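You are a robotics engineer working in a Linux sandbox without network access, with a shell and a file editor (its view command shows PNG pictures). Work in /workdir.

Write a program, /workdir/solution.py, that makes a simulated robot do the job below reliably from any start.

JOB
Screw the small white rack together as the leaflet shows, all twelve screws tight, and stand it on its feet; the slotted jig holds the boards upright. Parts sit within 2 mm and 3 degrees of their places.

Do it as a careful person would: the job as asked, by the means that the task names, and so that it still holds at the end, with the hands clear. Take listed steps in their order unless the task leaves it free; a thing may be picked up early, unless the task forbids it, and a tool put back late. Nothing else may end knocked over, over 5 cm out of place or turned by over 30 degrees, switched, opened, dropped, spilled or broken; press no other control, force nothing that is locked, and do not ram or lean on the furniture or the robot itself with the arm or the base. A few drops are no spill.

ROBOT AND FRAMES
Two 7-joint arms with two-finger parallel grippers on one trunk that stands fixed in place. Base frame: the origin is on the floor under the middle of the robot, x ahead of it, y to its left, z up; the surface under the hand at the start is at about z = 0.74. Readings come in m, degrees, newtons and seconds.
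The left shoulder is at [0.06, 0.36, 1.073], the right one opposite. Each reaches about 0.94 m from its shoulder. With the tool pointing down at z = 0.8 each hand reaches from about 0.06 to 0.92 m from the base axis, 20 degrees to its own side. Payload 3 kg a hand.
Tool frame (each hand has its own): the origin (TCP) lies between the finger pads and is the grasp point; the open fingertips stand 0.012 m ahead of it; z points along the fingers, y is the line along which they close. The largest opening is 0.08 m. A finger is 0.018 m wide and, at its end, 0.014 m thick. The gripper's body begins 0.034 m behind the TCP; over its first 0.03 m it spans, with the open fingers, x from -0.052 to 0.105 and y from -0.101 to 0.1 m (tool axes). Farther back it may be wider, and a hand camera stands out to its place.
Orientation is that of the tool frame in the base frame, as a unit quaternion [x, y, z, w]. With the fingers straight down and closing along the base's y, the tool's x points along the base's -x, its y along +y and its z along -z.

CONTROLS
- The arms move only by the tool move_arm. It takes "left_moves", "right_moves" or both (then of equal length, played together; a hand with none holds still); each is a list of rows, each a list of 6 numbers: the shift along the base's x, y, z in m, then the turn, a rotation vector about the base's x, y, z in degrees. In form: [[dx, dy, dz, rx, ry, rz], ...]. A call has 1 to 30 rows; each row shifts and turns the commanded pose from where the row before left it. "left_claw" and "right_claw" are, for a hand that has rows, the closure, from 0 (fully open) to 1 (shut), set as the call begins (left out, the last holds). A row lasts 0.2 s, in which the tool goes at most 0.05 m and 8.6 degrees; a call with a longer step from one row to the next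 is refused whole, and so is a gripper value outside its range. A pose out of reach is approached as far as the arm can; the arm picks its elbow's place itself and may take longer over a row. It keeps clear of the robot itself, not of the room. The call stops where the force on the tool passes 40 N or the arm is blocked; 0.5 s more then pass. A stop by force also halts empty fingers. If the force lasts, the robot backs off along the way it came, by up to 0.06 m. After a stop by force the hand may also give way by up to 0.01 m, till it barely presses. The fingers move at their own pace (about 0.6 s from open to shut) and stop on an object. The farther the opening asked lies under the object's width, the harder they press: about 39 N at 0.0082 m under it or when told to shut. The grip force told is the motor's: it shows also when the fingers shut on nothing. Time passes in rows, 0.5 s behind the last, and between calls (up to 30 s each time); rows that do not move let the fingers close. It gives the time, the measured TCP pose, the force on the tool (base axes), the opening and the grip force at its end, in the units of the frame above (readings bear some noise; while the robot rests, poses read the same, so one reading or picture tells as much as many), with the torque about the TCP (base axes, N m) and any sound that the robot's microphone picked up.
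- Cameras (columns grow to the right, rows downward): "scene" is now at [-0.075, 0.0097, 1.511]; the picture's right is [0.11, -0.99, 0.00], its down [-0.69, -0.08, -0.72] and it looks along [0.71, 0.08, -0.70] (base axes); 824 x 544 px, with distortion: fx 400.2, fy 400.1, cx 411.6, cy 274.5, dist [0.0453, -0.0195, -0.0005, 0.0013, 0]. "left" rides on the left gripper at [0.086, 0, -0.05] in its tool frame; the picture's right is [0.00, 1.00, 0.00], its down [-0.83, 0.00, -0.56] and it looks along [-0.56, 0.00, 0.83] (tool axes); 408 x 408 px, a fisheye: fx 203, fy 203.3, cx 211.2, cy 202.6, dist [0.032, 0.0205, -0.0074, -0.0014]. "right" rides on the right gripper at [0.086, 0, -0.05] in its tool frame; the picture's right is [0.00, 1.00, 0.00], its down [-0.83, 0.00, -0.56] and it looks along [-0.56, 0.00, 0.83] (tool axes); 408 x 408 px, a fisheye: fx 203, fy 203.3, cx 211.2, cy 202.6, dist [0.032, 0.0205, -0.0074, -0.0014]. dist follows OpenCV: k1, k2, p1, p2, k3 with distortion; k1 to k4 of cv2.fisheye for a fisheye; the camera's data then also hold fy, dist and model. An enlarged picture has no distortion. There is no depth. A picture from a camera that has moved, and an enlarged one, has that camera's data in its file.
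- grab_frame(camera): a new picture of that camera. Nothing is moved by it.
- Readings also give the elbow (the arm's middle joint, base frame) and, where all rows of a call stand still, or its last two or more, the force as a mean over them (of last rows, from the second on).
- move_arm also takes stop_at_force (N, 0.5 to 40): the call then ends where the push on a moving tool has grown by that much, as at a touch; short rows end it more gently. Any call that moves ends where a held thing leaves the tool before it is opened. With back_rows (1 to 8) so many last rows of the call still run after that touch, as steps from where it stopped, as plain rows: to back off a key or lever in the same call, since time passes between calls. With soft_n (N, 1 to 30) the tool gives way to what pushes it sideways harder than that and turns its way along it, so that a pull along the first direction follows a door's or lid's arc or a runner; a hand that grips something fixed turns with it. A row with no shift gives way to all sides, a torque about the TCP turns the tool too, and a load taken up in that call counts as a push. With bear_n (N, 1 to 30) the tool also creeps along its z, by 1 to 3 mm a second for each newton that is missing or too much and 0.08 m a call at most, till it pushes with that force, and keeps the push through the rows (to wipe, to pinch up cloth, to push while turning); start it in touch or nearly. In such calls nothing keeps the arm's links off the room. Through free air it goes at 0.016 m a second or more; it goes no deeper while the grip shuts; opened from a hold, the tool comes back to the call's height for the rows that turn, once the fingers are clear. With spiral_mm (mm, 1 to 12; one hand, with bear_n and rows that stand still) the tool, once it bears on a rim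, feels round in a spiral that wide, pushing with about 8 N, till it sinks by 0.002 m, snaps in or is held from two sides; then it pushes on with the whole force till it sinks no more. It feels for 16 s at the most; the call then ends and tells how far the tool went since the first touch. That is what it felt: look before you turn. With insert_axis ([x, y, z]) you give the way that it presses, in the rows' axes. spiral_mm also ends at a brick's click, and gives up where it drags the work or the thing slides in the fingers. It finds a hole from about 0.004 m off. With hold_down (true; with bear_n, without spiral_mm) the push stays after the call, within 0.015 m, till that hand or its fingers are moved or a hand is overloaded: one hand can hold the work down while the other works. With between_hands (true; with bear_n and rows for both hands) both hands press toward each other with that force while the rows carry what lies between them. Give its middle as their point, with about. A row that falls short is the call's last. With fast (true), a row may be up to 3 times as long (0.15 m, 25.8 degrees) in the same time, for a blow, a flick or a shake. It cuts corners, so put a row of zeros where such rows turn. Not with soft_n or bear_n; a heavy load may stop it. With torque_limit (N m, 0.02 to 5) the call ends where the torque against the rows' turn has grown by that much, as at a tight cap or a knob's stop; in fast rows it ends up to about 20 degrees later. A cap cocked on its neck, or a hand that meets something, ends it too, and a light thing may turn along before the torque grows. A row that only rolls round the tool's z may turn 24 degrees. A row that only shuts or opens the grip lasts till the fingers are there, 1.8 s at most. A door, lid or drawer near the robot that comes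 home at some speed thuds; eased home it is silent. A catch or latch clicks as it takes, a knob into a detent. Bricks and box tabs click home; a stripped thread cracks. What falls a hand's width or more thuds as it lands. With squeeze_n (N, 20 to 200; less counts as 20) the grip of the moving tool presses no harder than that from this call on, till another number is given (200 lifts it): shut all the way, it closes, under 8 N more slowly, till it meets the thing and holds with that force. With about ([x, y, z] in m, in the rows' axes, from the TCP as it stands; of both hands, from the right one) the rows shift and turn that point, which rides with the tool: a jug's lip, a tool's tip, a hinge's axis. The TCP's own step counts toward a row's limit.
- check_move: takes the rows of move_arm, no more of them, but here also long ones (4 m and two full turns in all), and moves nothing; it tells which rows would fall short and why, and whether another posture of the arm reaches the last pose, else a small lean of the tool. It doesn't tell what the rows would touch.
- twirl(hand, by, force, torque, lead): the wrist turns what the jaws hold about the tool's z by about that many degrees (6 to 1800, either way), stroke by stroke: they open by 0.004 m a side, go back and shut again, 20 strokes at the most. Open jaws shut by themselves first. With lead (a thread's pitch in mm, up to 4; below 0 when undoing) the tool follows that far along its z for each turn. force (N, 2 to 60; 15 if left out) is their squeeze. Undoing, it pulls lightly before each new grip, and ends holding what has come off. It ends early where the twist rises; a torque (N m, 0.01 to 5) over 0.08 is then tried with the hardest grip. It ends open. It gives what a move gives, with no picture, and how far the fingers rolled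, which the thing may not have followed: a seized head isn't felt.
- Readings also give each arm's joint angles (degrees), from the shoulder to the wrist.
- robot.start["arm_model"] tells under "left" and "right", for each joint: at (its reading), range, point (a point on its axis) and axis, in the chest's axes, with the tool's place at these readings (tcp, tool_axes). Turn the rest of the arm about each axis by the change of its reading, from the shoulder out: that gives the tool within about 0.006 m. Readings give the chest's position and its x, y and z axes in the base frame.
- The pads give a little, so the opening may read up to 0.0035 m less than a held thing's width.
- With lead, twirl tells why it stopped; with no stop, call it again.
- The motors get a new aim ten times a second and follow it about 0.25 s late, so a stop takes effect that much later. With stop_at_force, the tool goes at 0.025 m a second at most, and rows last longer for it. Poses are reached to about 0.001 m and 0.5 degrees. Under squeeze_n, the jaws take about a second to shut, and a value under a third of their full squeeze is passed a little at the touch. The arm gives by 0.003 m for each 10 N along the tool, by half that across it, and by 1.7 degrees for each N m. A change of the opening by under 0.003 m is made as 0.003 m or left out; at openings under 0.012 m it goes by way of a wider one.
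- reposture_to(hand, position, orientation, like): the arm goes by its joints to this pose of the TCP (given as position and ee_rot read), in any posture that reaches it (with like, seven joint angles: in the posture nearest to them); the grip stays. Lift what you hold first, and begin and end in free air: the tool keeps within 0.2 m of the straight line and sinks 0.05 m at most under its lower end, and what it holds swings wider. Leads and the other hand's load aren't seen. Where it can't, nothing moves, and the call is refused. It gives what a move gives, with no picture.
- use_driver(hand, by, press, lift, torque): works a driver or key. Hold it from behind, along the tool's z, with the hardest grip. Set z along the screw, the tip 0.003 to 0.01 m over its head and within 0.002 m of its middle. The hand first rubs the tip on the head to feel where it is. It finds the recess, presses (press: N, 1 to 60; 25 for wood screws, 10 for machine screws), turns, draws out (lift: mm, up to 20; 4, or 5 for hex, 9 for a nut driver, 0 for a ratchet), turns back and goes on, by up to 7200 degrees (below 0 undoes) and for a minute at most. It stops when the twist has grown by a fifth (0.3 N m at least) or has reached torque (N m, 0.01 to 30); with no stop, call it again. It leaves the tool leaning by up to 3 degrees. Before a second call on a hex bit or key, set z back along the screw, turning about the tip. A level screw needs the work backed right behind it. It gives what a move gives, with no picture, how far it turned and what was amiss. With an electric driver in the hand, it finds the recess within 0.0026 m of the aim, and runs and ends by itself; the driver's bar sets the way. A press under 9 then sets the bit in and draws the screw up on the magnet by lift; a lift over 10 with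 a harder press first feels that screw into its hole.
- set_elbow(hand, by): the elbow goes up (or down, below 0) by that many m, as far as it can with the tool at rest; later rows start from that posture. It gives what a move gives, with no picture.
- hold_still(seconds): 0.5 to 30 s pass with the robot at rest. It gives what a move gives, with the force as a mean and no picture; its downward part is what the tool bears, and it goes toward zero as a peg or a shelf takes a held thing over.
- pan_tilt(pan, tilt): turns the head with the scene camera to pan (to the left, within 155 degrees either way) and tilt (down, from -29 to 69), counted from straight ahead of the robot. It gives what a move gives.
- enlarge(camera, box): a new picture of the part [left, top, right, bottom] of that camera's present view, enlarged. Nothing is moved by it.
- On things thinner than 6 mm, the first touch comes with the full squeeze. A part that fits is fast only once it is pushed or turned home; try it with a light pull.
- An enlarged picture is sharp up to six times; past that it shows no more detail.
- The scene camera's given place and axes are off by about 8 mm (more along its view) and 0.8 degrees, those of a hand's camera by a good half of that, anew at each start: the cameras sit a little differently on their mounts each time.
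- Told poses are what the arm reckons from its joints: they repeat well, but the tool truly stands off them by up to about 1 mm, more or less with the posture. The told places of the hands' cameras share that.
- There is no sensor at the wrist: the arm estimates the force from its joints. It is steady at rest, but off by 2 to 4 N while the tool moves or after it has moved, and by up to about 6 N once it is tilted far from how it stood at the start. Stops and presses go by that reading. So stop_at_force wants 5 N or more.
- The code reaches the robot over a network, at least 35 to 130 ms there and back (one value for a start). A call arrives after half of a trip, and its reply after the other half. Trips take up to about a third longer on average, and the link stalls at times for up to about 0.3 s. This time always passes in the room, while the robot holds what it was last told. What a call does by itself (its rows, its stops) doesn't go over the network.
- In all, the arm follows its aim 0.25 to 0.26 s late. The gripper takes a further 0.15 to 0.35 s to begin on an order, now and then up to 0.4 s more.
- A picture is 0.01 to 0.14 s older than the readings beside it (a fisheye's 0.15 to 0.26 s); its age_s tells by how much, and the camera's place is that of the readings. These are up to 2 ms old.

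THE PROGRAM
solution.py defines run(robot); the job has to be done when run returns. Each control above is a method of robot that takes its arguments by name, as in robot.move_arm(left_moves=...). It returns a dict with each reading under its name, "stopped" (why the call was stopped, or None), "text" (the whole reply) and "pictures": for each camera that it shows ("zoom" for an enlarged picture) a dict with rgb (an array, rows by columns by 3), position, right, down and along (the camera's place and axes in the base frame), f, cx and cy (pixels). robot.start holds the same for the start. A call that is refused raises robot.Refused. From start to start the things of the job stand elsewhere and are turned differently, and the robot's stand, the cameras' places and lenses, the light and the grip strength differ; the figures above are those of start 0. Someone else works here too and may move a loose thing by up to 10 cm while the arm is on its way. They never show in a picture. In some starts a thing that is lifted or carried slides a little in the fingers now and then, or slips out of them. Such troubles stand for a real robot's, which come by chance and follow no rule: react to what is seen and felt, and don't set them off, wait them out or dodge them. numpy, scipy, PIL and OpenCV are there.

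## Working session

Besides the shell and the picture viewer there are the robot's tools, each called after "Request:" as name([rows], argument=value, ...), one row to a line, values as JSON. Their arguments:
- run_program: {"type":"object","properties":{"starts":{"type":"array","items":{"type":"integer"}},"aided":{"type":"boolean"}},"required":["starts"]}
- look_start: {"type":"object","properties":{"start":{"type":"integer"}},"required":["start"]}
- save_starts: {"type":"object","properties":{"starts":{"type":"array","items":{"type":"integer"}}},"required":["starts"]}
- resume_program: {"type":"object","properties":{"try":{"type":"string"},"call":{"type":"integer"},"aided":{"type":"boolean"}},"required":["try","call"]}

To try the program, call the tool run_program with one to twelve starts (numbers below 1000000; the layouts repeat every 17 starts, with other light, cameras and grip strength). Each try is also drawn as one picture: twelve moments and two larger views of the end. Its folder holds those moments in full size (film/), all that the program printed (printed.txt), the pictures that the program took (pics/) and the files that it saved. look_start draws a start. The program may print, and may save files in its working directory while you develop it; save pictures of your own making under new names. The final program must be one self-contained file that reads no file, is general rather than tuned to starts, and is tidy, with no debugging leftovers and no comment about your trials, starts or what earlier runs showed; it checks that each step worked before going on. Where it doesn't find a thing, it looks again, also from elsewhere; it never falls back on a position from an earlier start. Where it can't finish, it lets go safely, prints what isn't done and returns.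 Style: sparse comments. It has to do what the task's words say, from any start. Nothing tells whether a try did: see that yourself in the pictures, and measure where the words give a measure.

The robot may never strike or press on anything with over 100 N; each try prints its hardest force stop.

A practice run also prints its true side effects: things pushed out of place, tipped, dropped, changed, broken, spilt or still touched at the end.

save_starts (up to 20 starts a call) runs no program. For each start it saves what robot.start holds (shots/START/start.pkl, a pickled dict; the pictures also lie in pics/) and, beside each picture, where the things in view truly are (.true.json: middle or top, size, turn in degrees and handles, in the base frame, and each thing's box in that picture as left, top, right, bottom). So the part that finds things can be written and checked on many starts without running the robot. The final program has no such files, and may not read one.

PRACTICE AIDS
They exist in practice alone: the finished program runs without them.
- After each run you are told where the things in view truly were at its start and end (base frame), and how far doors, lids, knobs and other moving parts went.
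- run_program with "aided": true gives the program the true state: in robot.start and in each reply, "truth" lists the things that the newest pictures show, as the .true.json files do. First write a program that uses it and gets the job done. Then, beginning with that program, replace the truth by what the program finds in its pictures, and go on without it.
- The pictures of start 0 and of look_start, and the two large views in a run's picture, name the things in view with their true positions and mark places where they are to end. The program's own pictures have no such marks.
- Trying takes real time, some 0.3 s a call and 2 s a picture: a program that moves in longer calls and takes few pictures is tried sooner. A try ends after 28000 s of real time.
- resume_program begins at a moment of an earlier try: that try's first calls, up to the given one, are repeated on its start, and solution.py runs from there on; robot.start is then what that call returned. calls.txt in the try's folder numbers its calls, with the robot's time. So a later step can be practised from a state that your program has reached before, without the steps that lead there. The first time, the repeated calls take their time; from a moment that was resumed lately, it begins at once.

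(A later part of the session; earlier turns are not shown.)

View /workdir/runs/002_start0/pics/001_zoom.png

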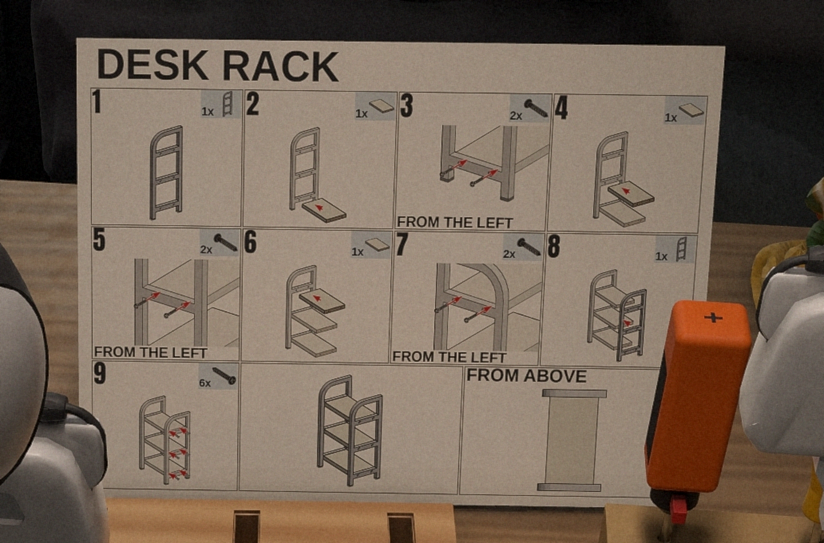

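View /workdir/runs/002_start0/pics/006_zoom.png

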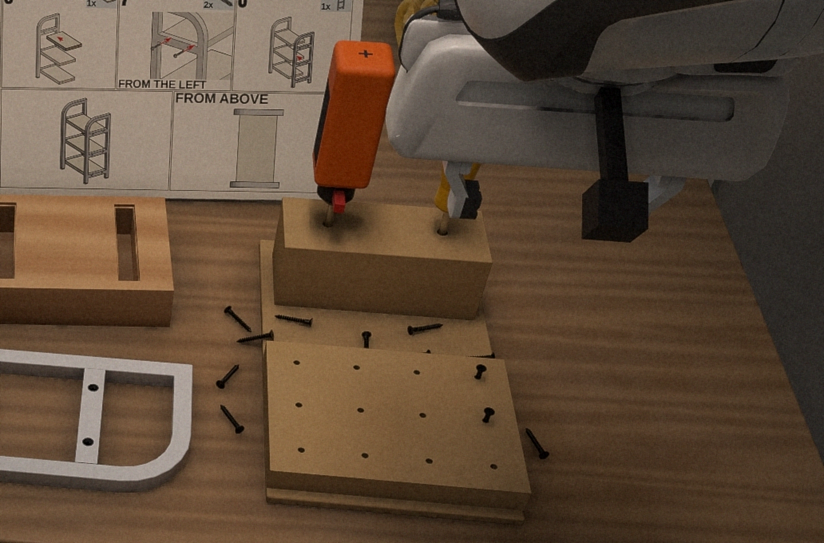

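View /workdir/runs/002_start0/pics/007_zoom.png

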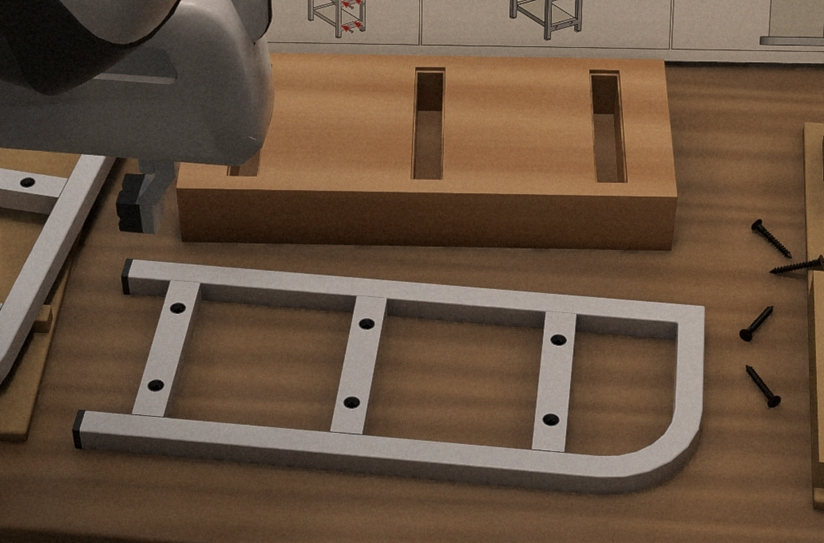

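View /workdir/runs/002_start0/pics/008_zoom.png

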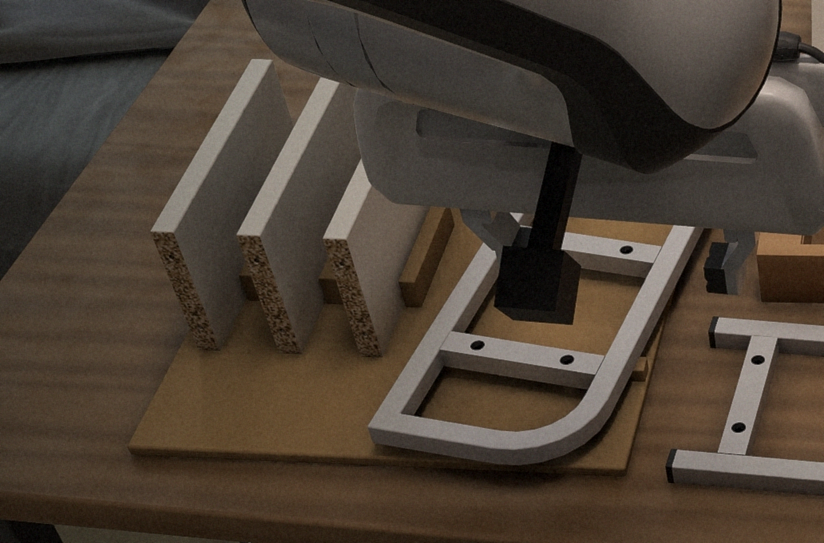

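View /workdir/runs/002_start0/film.png

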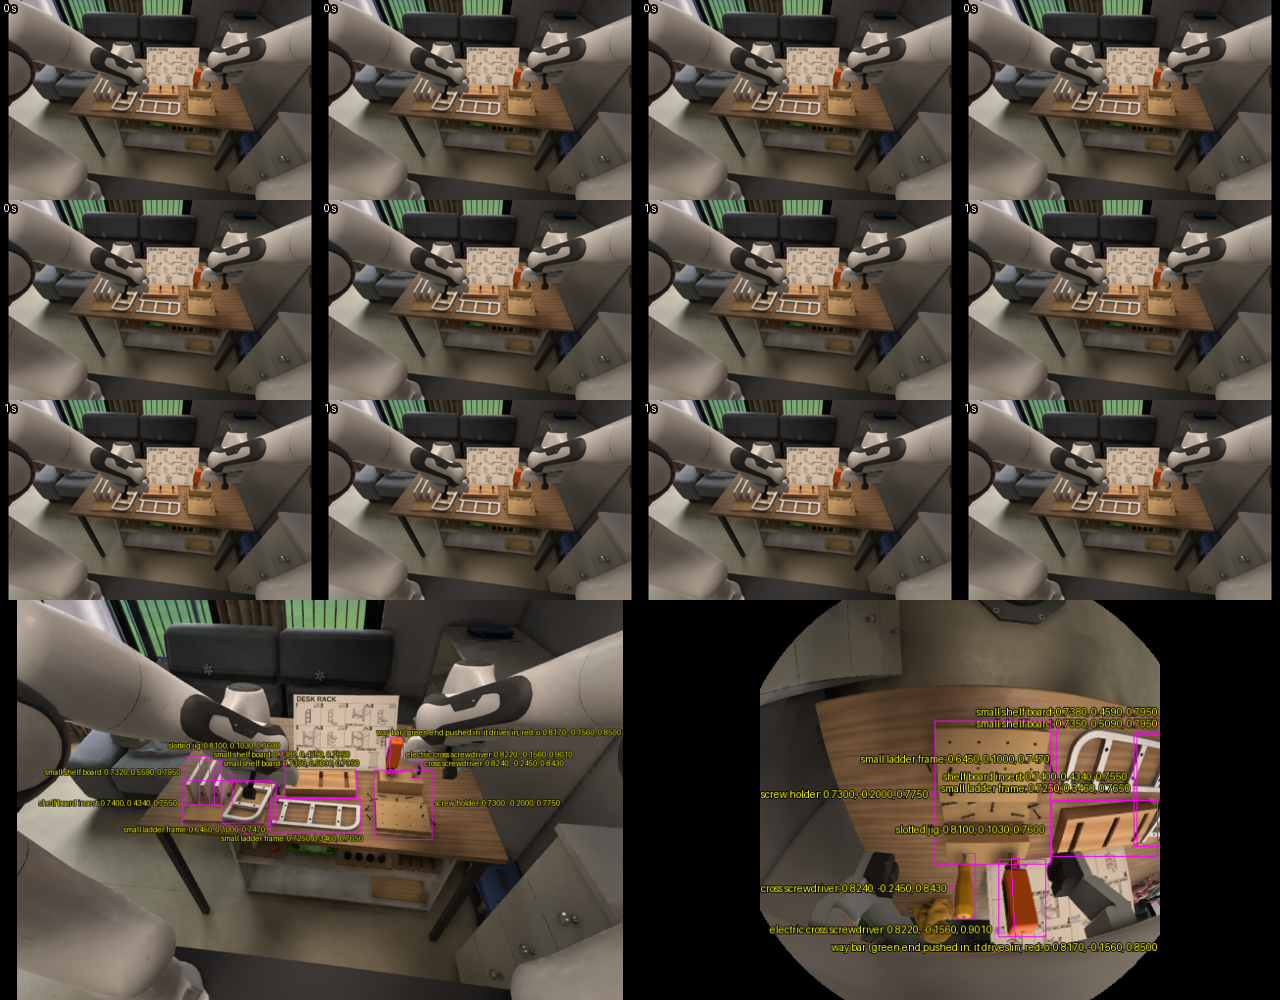

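```bash
cd /workdir; cat > /tmp/a.py <<'EOF'
import json,pickle,numpy as np,cv2
for s in range(17):
    th={}
    seen=[]
    for c in ['scene','left','right']:
        for t in json.load(open(f'shots/{s}/pics/000_{c}.true.json'))['things']:
            k=(t['name'],tuple(t['centre']))
            if k not in seen:
                seen.append(k); th[k]=t
    st=pickle.load(open(f'shots/{s}/start.pkl','rb'))
    print('== start',s,st['left_position'],st['right_position'],st['chest position'],st['head pan, tilt'])
    for k,t in th.items():
        print('   ',t['name'][:32].ljust(32),t['centre'],t.get('size'),t.get('yaw'),t.get('tilt'),t.get('now'),t.get('axis',''))
EOF
python3 /tmp/a.py; ls shots/0/pics
```

```text
== start 0 [0.5063, 0.2304, 0.9798] [0.5987, -0.2371, 1.0135] [-0.0001, -0.0001, 1.0728] [6.2, 44.1]
    small ladder frame               [0.645, 0.1, 0.747] [0.31, 0.125, 0.014] -90.0 0 None 
    small shelf board                [0.732, 0.559, 0.795] [0.17, 0.095, 0.014] 3.0 90 None 
    small shelf board                [0.735, 0.509, 0.795] [0.17, 0.095, 0.014] 3.0 90 None 
    small shelf board                [0.738, 0.459, 0.795] [0.17, 0.095, 0.014] 3.0 90 None 
    small ladder frame               [0.725, 0.346, 0.765] [0.31, 0.125, 0.014] 174.0 0 None 
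    electric cross screwdriver       [0.822, -0.156, 0.901] [0.042, 0.042, 0.134] -90.0 1 None 
    cross screwdriver                [0.824, -0.245, 0.843] [0.032, 0.028, 0.19] -90.0 1 None 
    way bar (green end pushed in: it [0.817, -0.156, 0.85] None None None 0.005 [-1.0, 0.0, -0.01]
    screw holder                     [0.73, -0.2, 0.775] [0.18, 0.29, 0.07] -90.0 0 None 
    electric cross screwdriver shaft [0.823, -0.155, 0.797] None None None -0.1 [-0.01, -0.01, 1.0]
    shelf board insert               [0.74, 0.434, 0.755] [0.29, 0.33, 0.03] -87.0 0 None 
    slotted jig                      [0.81, 0.103, 0.76] [0.27, 0.12, 0.04] -85.0 0 None 
== start 1 [0.6675, 0.1186, 0.9917] [0.4786, -0.3063, 1.0579] [-0.0001, -0.0001, 1.0731] [-0.2, 44.0]
    small ladder frame               [0.645, 0.0, 0.747] [0.31, 0.125, 0.014] -90.0 0 None 
    small shelf board                [0.75, 0.464, 0.795] [0.17, 0.095, 0.014] -4.0 90 None 
    small shelf board                [0.746, 0.415, 0.795] [0.17, 0.095, 0.014] -4.0 90 None 
    small shelf board                [0.743, 0.365, 0.795] [0.17, 0.095, 0.014] -4.0 90 None 
    small ladder frame               [0.735, 0.258, 0.765] [0.31, 0.125, 0.014] -4.0 0 None 
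    black screw                      [0.646, -0.18, 0.743] [0.008, 0.008, 0.03] 124.0 86 None 
    black screw                      [0.73, -0.198, 0.746] [0.008, 0.008, 0.03] 111.0 67 None 
    black screw                      [0.773, -0.368, 0.751] [0.008, 0.008, 0.03] 7.0 85 None 
    black screw                      [0.697, -0.19, 0.743] [0.008, 0.008, 0.03] -104.0 86 None 
    black screw                      [0.766, -0.416, 0.743] [0.008, 0.008, 0.03] 179.0 86 None 
    black screw                      [0.747, -0.278, 0.751] [0.008, 0.008, 0.03] -20.0 86 None 
    black screw                      [0.764, -0.339, 0.751] [0.008, 0.008, 0.03] 34.0 86 None 
    slotted jig                      [0.787, 0.015, 0.76] [0.27, 0.12, 0.04] -91.0 0 None 
    shelf board insert               [0.741, 0.34, 0.755] [0.29, 0.33, 0.03] -94.0 0 None 
    electric cross screwdriver       [0.822, -0.256, 0.901] [0.042, 0.042, 0.134] -90.0 1 None 
    cross screwdriver                [0.824, -0.345, 0.843] [0.032, 0.028, 0.19] -90.0 1 None 
== start 2 [0.5438, 0.2434, 1.0859] [0.514, -0.168, 1.0079] [-0.0, -0.0001, 1.0729] [7.5, 42.1]
    small ladder frame               [0.695, 0.1, 0.747] [0.31, 0.125, 0.014] -90.0 0 None 
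    small shelf board                [0.804, 0.564, 0.795] [0.17, 0.095, 0.014] -6.0 90 None 
    small shelf board                [0.799, 0.514, 0.795] [0.17, 0.095, 0.014] -6.0 90 None 
    small shelf board                [0.793, 0.464, 0.795] [0.17, 0.095, 0.014] -6.0 90 None 
    small ladder frame               [0.782, 0.358, 0.765] [0.31, 0.125, 0.014] -6.0 0 None 
    electric cross screwdriver       [0.872, -0.156, 0.901] [0.042, 0.042, 0.134] -90.0 1 None 
    screw holder                     [0.78, -0.2, 0.775] [0.18, 0.29, 0.07] -90.0 0 None 
    way bar (green end pushed in: it [0.867, -0.156, 0.85] None None None 0.005 [-1.0, 0.0, -0.01]
    cross screwdriver                [0.874, -0.245, 0.843] [0.032, 0.028, 0.19] -90.0 1 None 
== start 3 [0.5483, 0.0399, 1.0475] [0.4802, -0.34, 1.0585] [-0.0, -0.0001, 1.073] [-0.6, 44.4]
    small ladder frame               [0.645, -0.05, 0.747] [0.31, 0.125, 0.014] -90.0 0 None 
    small shelf board                [0.717, 0.403, 0.795] [0.17, 0.095, 0.014] 0.0 90 None 
    small shelf board                [0.717, 0.353, 0.795] [0.17, 0.095, 0.014] 0.0 90 None 
    small shelf board                [0.717, 0.303, 0.795] [0.17, 0.095, 0.014] 0.0 90 None 
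    small ladder frame               [0.716, 0.196, 0.765] [0.31, 0.125, 0.014] 0.0 0 None 
    black screw                      [0.605, -0.467, 0.743] [0.008, 0.008, 0.03] -171.0 86 None 
    electric cross screwdriver       [0.822, -0.306, 0.901] [0.042, 0.042, 0.134] -90.0 1 None 
    slotted jig                      [0.797, -0.038, 0.76] [0.27, 0.12, 0.04] -90.0 0 None 
    cross screwdriver                [0.824, -0.395, 0.843] [0.032, 0.028, 0.19] -90.0 1 None 
    way bar (green end pushed in: it [0.817, -0.306, 0.85] None None None 0.005 [-1.0, 0.0, -0.01]
    screw holder                     [0.73, -0.35, 0.775] [0.18, 0.29, 0.07] -90.0 0 None 
    shelf board insert               [0.717, 0.278, 0.755] [0.29, 0.33, 0.03] -90.0 0 None 
== start 4 [0.503, 0.1281, 1.0469] [0.5549, -0.3141, 1.0698] [0.0001, 0.0001, 1.073] [-3.3, 43.7]
    small ladder frame               [0.695, 0.0, 0.747] [0.31, 0.125, 0.014] -90.0 0 None 
    small shelf board                [0.802, 0.468, 0.795] [0.17, 0.095, 0.014] -3.0 90 None 
    small shelf board                [0.799, 0.418, 0.795] [0.17, 0.095, 0.014] -3.0 90 None 
    small shelf board                [0.796, 0.368, 0.795] [0.17, 0.095, 0.014] -3.0 90 None 
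    small ladder frame               [0.79, 0.261, 0.765] [0.31, 0.125, 0.014] -3.0 0 None 
    electric cross screwdriver       [0.872, -0.256, 0.901] [0.042, 0.042, 0.134] -90.0 1 None 
    cross screwdriver                [0.874, -0.345, 0.843] [0.032, 0.028, 0.19] -90.0 1 None 
    way bar (green end pushed in: it [0.867, -0.256, 0.85] None None None 0.005 [-1.0, 0.0, -0.01]
    screw holder                     [0.78, -0.3, 0.775] [0.18, 0.29, 0.07] -90.0 0 None 
== start 5 [0.6447, 0.1768, 1.0587] [0.512, -0.2963, 1.002] [-0.0, 0.0001, 1.0729] [11.0, 33.1]
    small ladder frame               [0.695, 0.05, 0.747] [0.31, 0.125, 0.014] -90.0 0 None 
    small shelf board                [0.782, 0.514, 0.795] [0.17, 0.095, 0.014] -2.0 90 None 
    small shelf board                [0.78, 0.464, 0.795] [0.17, 0.095, 0.014] -2.0 90 None 
    small shelf board                [0.778, 0.414, 0.795] [0.17, 0.095, 0.014] -2.0 90 None 
    small ladder frame               [0.774, 0.307, 0.765] [0.31, 0.125, 0.014] -2.0 0 None 
    black screw                      [0.665, -0.132, 0.743] [0.008, 0.008, 0.03] -178.0 86 None 
    screw holder                     [0.78, -0.25, 0.775] [0.18, 0.29, 0.07] -90.0 0 None 
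    electric cross screwdriver       [0.872, -0.206, 0.901] [0.042, 0.042, 0.134] -90.0 1 None 
    cross screwdriver                [0.874, -0.295, 0.843] [0.032, 0.028, 0.19] -90.0 1 None 
    slotted jig                      [0.853, 0.042, 0.76] [0.27, 0.12, 0.04] -85.0 0 None 
    way bar (green end pushed in: it [0.867, -0.206, 0.85] None None None 0.005 [-1.0, 0.0, -0.01]
    shelf board insert               [0.777, 0.389, 0.755] [0.29, 0.33, 0.03] -92.0 0 None 
    electric cross screwdriver shaft [0.873, -0.205, 0.797] None None None -0.1 [-0.01, -0.01, 1.0]
== start 6 [0.5877, 0.1919, 1.04] [0.552, -0.3897, 1.0006] [-0.0, 0.0, 1.0729] [1.0, 44.8]
    small ladder frame               [0.672, 0.048, 0.747] [0.31, 0.125, 0.014] -90.0 0 None 
    small shelf board                [0.767, 0.519, 0.795] [0.17, 0.095, 0.014] 4.0 90 None 
    small shelf board                [0.771, 0.47, 0.795] [0.17, 0.095, 0.014] 4.0 90 None 
    small shelf board                [0.774, 0.42, 0.795] [0.17, 0.095, 0.014] 4.0 90 None 
    small ladder frame               [0.781, 0.313, 0.765] [0.31, 0.125, 0.014] 4.0 0 None 
    black screw                      [0.627, -0.35, 0.743] [0.008, 0.008, 0.03] 177.0 86 None 
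    cross screwdriver                [0.874, -0.295, 0.843] [0.032, 0.028, 0.19] -90.0 1 None 
    screw holder                     [0.78, -0.25, 0.775] [0.18, 0.29, 0.07] -90.0 0 None 
    electric cross screwdriver       [0.872, -0.206, 0.901] [0.042, 0.042, 0.134] -90.0 1 None 
    way bar (green end pushed in: it [0.867, -0.206, 0.85] None None None 0.005 [-1.0, 0.0, -0.01]
    shelf board insert               [0.775, 0.395, 0.755] [0.29, 0.33, 0.03] -86.0 0 None 
    desk fan speed dial              [0.35, -0.745, 0.997] None None None 0.0 [0.0, 0.0, -1.0]
    slotted jig                      [0.851, 0.052, 0.76] [0.27, 0.12, 0.04] -86.0 0 None 
== start 7 [0.5469, 0.1595, 1.0697] [0.4953, -0.2592, 1.0354] [0.0, -0.0002, 1.073] [-1.6, 42.9]
    small ladder frame               [0.722, 0.014, 0.747] [0.31, 0.125, 0.014] 79.0 0 None 
    small shelf board                [0.842, 0.465, 0.795] [0.17, 0.095, 0.014] -2.0 90 None 
    small shelf board                [0.84, 0.415, 0.795] [0.17, 0.095, 0.014] -2.0 90 None 
    small shelf board                [0.838, 0.365, 0.795] [0.17, 0.095, 0.014] -2.0 90 None 
    small ladder frame               [0.876, 0.261, 0.765] [0.31, 0.125, 0.014] -177.0 0 None 
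    electric cross screwdriver       [0.922, -0.256, 0.901] [0.042, 0.042, 0.134] -90.0 1 None 
    screw holder                     [0.83, -0.3, 0.775] [0.18, 0.29, 0.07] -90.0 0 None 
== start 8 [0.566, 0.1192, 1.0051] [0.5469, -0.4079, 1.0583] [-0.0002, 0.0001, 1.073] [-1.1, 45.9]
    small ladder frame               [0.637, -0.01, 0.747] [0.31, 0.125, 0.014] 86.0 0 None 
    small shelf board                [0.735, 0.438, 0.795] [0.17, 0.095, 0.014] -1.0 90 None 
    small shelf board                [0.734, 0.388, 0.795] [0.17, 0.095, 0.014] -1.0 90 None 
    small shelf board                [0.733, 0.338, 0.795] [0.17, 0.095, 0.014] -1.0 90 None 
    small ladder frame               [0.731, 0.231, 0.765] [0.31, 0.125, 0.014] -1.0 0 None 
    black screw                      [0.557, -0.261, 0.743] [0.008, 0.008, 0.03] 163.0 86 None 
    black screw                      [0.61, -0.189, 0.743] [0.008, 0.008, 0.03] 159.0 86 None 
    black screw                      [0.586, -0.408, 0.743] [0.008, 0.008, 0.03] 67.0 86 None 
    cross screwdriver                [0.824, -0.345, 0.843] [0.032, 0.028, 0.19] -90.0 1 None 
    electric cross screwdriver       [0.822, -0.256, 0.901] [0.042, 0.042, 0.134] -90.0 1 None 
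    slotted jig                      [0.804, 0.009, 0.76] [0.27, 0.12, 0.04] -86.0 0 None 
    shelf board insert               [0.732, 0.313, 0.755] [0.29, 0.33, 0.03] -91.0 0 None 
    screw holder                     [0.73, -0.3, 0.775] [0.18, 0.29, 0.07] -90.0 0 None 
    way bar (green end pushed in: it [0.817, -0.256, 0.85] None None None 0.005 [-1.0, 0.0, -0.01]
    electric cross screwdriver shaft [0.823, -0.255, 0.797] None None None -0.1 [-0.01, -0.01, 1.0]
== start 9 [0.5925, 0.231, 0.9899] [0.5301, -0.2702, 1.0751] [0.0, 0.0, 1.0731] [3.2, 43.5]
    small ladder frame               [0.664, 0.064, 0.747] [0.31, 0.125, 0.014] 93.0 0 None 
    small shelf board                [0.79, 0.51, 0.795] [0.17, 0.095, 0.014] 0.0 90 None 
    small shelf board                [0.79, 0.46, 0.795] [0.17, 0.095, 0.014] 0.0 90 None 
    small shelf board                [0.79, 0.41, 0.795] [0.17, 0.095, 0.014] 0.0 90 None 
    small ladder frame               [0.79, 0.303, 0.765] [0.31, 0.125, 0.014] 0.0 0 None 
    black screw                      [0.641, -0.356, 0.743] [0.008, 0.008, 0.03] 72.0 86 None 
    shelf board insert               [0.79, 0.385, 0.755] [0.29, 0.33, 0.03] -90.0 0 None 
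    electric cross screwdriver       [0.872, -0.206, 0.901] [0.042, 0.042, 0.134] -90.0 1 None 
    slotted jig                      [0.858, 0.061, 0.76] [0.27, 0.12, 0.04] -95.0 0 None 
    cross screwdriver                [0.874, -0.295, 0.843] [0.032, 0.028, 0.19] -90.0 1 None 
    way bar (green end pushed in: it [0.867, -0.206, 0.85] None None None 0.005 [-1.0, 0.0, -0.01]
    screw holder                     [0.78, -0.25, 0.775] [0.18, 0.29, 0.07] -90.0 0 None 
    electric cross screwdriver shaft [0.873, -0.205, 0.797] None None None -0.1 [-0.01, -0.01, 1.0]
== start 10 [0.4936, 0.1685, 0.9815] [0.4689, -0.3119, 1.0686] [0.0001, 0.0002, 1.0729] [2.3, 44.6]
    small ladder frame               [0.645, 0.0, 0.747] [0.31, 0.125, 0.014] -90.0 0 None 
    small shelf board                [0.712, 0.47, 0.795] [0.17, 0.095, 0.014] 0.0 90 None 
    small shelf board                [0.712, 0.42, 0.795] [0.17, 0.095, 0.014] 0.0 90 None 
    small shelf board                [0.712, 0.37, 0.795] [0.17, 0.095, 0.014] 0.0 90 None 
    small ladder frame               [0.713, 0.263, 0.765] [0.31, 0.125, 0.014] 0.0 0 None 
    black screw                      [0.589, -0.195, 0.743] [0.008, 0.008, 0.03] -160.0 86 None 
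    shelf board insert               [0.712, 0.345, 0.755] [0.29, 0.33, 0.03] -90.0 0 None 
    electric cross screwdriver       [0.822, -0.256, 0.901] [0.042, 0.042, 0.134] -90.0 1 None 
    cross screwdriver                [0.824, -0.345, 0.843] [0.032, 0.028, 0.19] -90.0 1 None 
    screw holder                     [0.73, -0.3, 0.775] [0.18, 0.29, 0.07] -90.0 0 None 
    way bar (green end pushed in: it [0.817, -0.256, 0.85] None None None 0.005 [-1.0, 0.0, -0.01]
    slotted jig                      [0.803, -0.024, 0.76] [0.27, 0.12, 0.04] -95.0 0 None 
    electric cross screwdriver shaft [0.823, -0.255, 0.797] None None None -0.1 [-0.01, -0.01, 1.0]
== start 11 [0.6526, 0.1875, 1.0475] [0.526, -0.3119, 1.0374] [0.0, -0.0, 1.0727] [2.2, 43.3]
    small ladder frame               [0.695, 0.0, 0.747] [0.31, 0.125, 0.014] -90.0 0 None 
    small shelf board                [0.793, 0.453, 0.795] [0.17, 0.095, 0.014] -2.0 90 None 
    small shelf board                [0.791, 0.403, 0.795] [0.17, 0.095, 0.014] -2.0 90 None 
    small shelf board                [0.79, 0.353, 0.795] [0.17, 0.095, 0.014] -2.0 90 None 
    small ladder frame               [0.752, 0.241, 0.764] [0.31, 0.125, 0.014] 10.0 5 None 
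    black screw                      [0.637, -0.194, 0.743] [0.008, 0.008, 0.03] -97.0 86 None 
    shelf board insert               [0.789, 0.328, 0.755] [0.29, 0.33, 0.03] -92.0 0 None 
    electric cross screwdriver       [0.872, -0.256, 0.901] [0.042, 0.042, 0.134] -90.0 1 None 
    screw holder                     [0.78, -0.3, 0.775] [0.18, 0.29, 0.07] -90.0 0 None 
    cross screwdriver                [0.874, -0.345, 0.843] [0.032, 0.028, 0.19] -90.0 1 None 
    way bar (green end pushed in: it [0.867, -0.256, 0.85] None None None 0.005 [-1.0, 0.0, -0.01]
    slotted jig                      [0.855, -0.002, 0.76] [0.27, 0.12, 0.04] -94.0 0 None 
    electric cross screwdriver shaft [0.873, -0.255, 0.797] None None None -0.1 [-0.01, -0.01, 1.0]
== start 12 [0.6561, 0.1178, 1.06] [0.5292, -0.3295, 0.9913] [0.0001, 0.0, 1.0729] [3.7, 44.9]
    small ladder frame               [0.645, 0.0, 0.747] [0.31, 0.125, 0.014] -90.0 0 None 
    small shelf board                [0.734, 0.46, 0.795] [0.17, 0.095, 0.014] -5.0 90 None 
    small shelf board                [0.73, 0.41, 0.795] [0.17, 0.095, 0.014] -5.0 90 None 
    small shelf board                [0.726, 0.36, 0.795] [0.17, 0.095, 0.014] -5.0 90 None 
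    small ladder frame               [0.756, 0.26, 0.765] [0.31, 0.125, 0.014] 173.0 0 None 
    black screw                      [0.641, -0.189, 0.743] [0.008, 0.008, 0.03] -16.0 86 None 
    electric cross screwdriver       [0.822, -0.256, 0.901] [0.042, 0.042, 0.134] -90.0 1 None 
    screw holder                     [0.73, -0.3, 0.775] [0.18, 0.29, 0.07] -90.0 0 None 
    cross screwdriver                [0.824, -0.345, 0.843] [0.032, 0.028, 0.19] -90.0 1 None 
    way bar (green end pushed in: it [0.817, -0.256, 0.85] None None None 0.005 [-1.0, 0.0, -0.01]
    slotted jig                      [0.795, -0.003, 0.76] [0.27, 0.12, 0.04] -93.0 0 None 
    electric cross screwdriver shaft [0.823, -0.255, 0.797] None None None -0.1 [-0.01, -0.01, 1.0]
    shelf board insert               [0.723, 0.335, 0.755] [0.29, 0.33, 0.03] -95.0 0 None 
== start 13 [0.52, 0.1808, 1.0072] [0.4866, -0.3207, 1.0323] [0.0001, 0.0001, 1.073] [2.0, 41.9]
    small ladder frame               [0.695, 0.0, 0.747] [0.31, 0.125, 0.014] -90.0 0 None 
    small shelf board                [0.793, 0.463, 0.795] [0.17, 0.095, 0.014] -1.0 90 None 
    small shelf board                [0.792, 0.413, 0.795] [0.17, 0.095, 0.014] -1.0 90 None 
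    small shelf board                [0.79, 0.363, 0.795] [0.17, 0.095, 0.014] -1.0 90 None 
    small ladder frame               [0.788, 0.256, 0.765] [0.31, 0.125, 0.014] -1.0 0 None 
    electric cross screwdriver       [0.872, -0.256, 0.901] [0.042, 0.042, 0.134] -90.0 1 None 
    shelf board insert               [0.79, 0.338, 0.755] [0.29, 0.33, 0.03] -91.0 0 None 
    screw holder                     [0.78, -0.3, 0.775] [0.18, 0.29, 0.07] -90.0 0 None 
    cross screwdriver                [0.874, -0.345, 0.843] [0.032, 0.028, 0.19] -90.0 1 None 
    way bar (green end pushed in: it [0.867, -0.256, 0.85] None None None 0.005 [-1.0, 0.0, -0.01]
    slotted jig                      [0.847, 0.024, 0.76] [0.27, 0.12, 0.04] -88.0 0 None 
== start 14 [0.575, 0.1576, 1.0522] [0.5575, -0.3738, 1.0564] [0.0002, -0.0, 1.073] [3.8, 44.1]
    small ladder frame               [0.645, 0.05, 0.747] [0.31, 0.125, 0.014] -90.0 0 None 
    small shelf board                [0.758, 0.499, 0.795] [0.17, 0.095, 0.014] 1.0 90 None 
    small shelf board                [0.759, 0.449, 0.795] [0.17, 0.095, 0.014] 1.0 90 None 
    small shelf board                [0.759, 0.399, 0.795] [0.17, 0.095, 0.014] 1.0 90 None 
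    small ladder frame               [0.726, 0.299, 0.765] [0.31, 0.125, 0.014] 177.0 0 None 
    cross screwdriver                [0.824, -0.295, 0.843] [0.032, 0.028, 0.19] -90.0 1 None 
    electric cross screwdriver       [0.822, -0.206, 0.901] [0.042, 0.042, 0.134] -90.0 1 None 
    screw holder                     [0.73, -0.25, 0.775] [0.18, 0.29, 0.07] -90.0 0 None 
    way bar (green end pushed in: it [0.817, -0.206, 0.85] None None None 0.005 [-1.0, 0.0, -0.01]
    slotted jig                      [0.789, 0.045, 0.76] [0.27, 0.12, 0.04] -88.0 0 None 
    shelf board insert               [0.76, 0.374, 0.755] [0.29, 0.33, 0.03] -89.0 0 None 
== start 15 [0.5396, 0.0974, 1.0637] [0.4755, -0.2557, 1.0649] [-0.0001, -0.0002, 1.073] [3.0, 45.7]
    small ladder frame               [0.645, 0.0, 0.747] [0.31, 0.125, 0.014] -90.0 0 None 
    small shelf board                [0.718, 0.454, 0.795] [0.17, 0.095, 0.014] 2.0 90 None 
    small shelf board                [0.72, 0.404, 0.795] [0.17, 0.095, 0.014] 2.0 90 None 
    small shelf board                [0.722, 0.354, 0.795] [0.17, 0.095, 0.014] 2.0 90 None 
    small ladder frame               [0.727, 0.247, 0.765] [0.31, 0.125, 0.014] 2.0 0 None 
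    electric cross screwdriver       [0.822, -0.256, 0.901] [0.042, 0.042, 0.134] -90.0 1 None 
    way bar (green end pushed in: it [0.817, -0.256, 0.85] None None None 0.005 [-1.0, 0.0, -0.01]
    screw holder                     [0.73, -0.3, 0.775] [0.18, 0.29, 0.07] -90.0 0 None 
    cross screwdriver                [0.824, -0.345, 0.843] [0.032, 0.028, 0.19] -90.0 1 None 
    slotted jig                      [0.8, -0.028, 0.76] [0.27, 0.12, 0.04] -88.0 0 None 
    shelf board insert               [0.723, 0.329, 0.755] [0.29, 0.33, 0.03] -88.0 0 None 
== start 16 [0.5498, 0.1379, 1.0457] [0.54, -0.4006, 1.0095] [-0.0, -0.0001, 1.073] [-0.4, 45.4]
    small ladder frame               [0.597, -0.078, 0.747] [0.31, 0.125, 0.014] -92.0 0 None 
    small shelf board                [0.736, 0.413, 0.795] [0.17, 0.095, 0.014] -2.0 90 None 
    small shelf board                [0.734, 0.363, 0.795] [0.17, 0.095, 0.014] -2.0 90 None 
    small shelf board                [0.733, 0.313, 0.795] [0.17, 0.095, 0.014] -2.0 90 None 
    small ladder frame               [0.75, 0.189, 0.765] [0.31, 0.125, 0.014] 171.0 0 None 
    black screw                      [0.591, -0.468, 0.743] [0.008, 0.008, 0.03] 136.0 86 None 
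    electric cross screwdriver       [0.822, -0.306, 0.901] [0.042, 0.042, 0.134] -90.0 1 None 
    cross screwdriver                [0.824, -0.395, 0.843] [0.032, 0.028, 0.19] -90.0 1 None 
    screw holder                     [0.73, -0.35, 0.775] [0.18, 0.29, 0.07] -90.0 0 None 
    way bar (green end pushed in: it [0.817, -0.306, 0.85] None None None 0.005 [-1.0, 0.0, -0.01]
    shelf board insert               [0.732, 0.288, 0.755] [0.29, 0.33, 0.03] -92.0 0 None 
    slotted jig                      [0.782, -0.052, 0.76] [0.27, 0.12, 0.04] -93.0 0 None 
000_left.json
000_left.png
000_left.true.json
000_right.json
000_right.png
000_right.true.json
000_scene.json
000_scene.png
000_scene.true.json
```

```bash
cd /workdir; cat > /tmp/a.py <<'EOF'
import json,pickle,numpy as np,cv2
ims=[]
for s in range(17):
    im=cv2.imread(f'shots/{s}/pics/000_scene.png')
    c=im[140:380,200:640].copy()
    c=cv2.resize(c,None,fx=1.5,fy=1.5,interpolation=cv2.INTER_CUBIC)
    cv2.putText(c,str(s),(5,25),0,1,(0,255,255),2)
    ims.append(c)
ims.append(ims[-1]*0)
for k in range(3):
    a=ims[6*k:6*k+6]
    cv2.imwrite(f'/tmp/m{k}.png',np.vstack([np.hstack(a[i:i+2]) for i in (0,2,4)]))
EOF
python3 /tmp/a.py
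```

```text
(no output)
```

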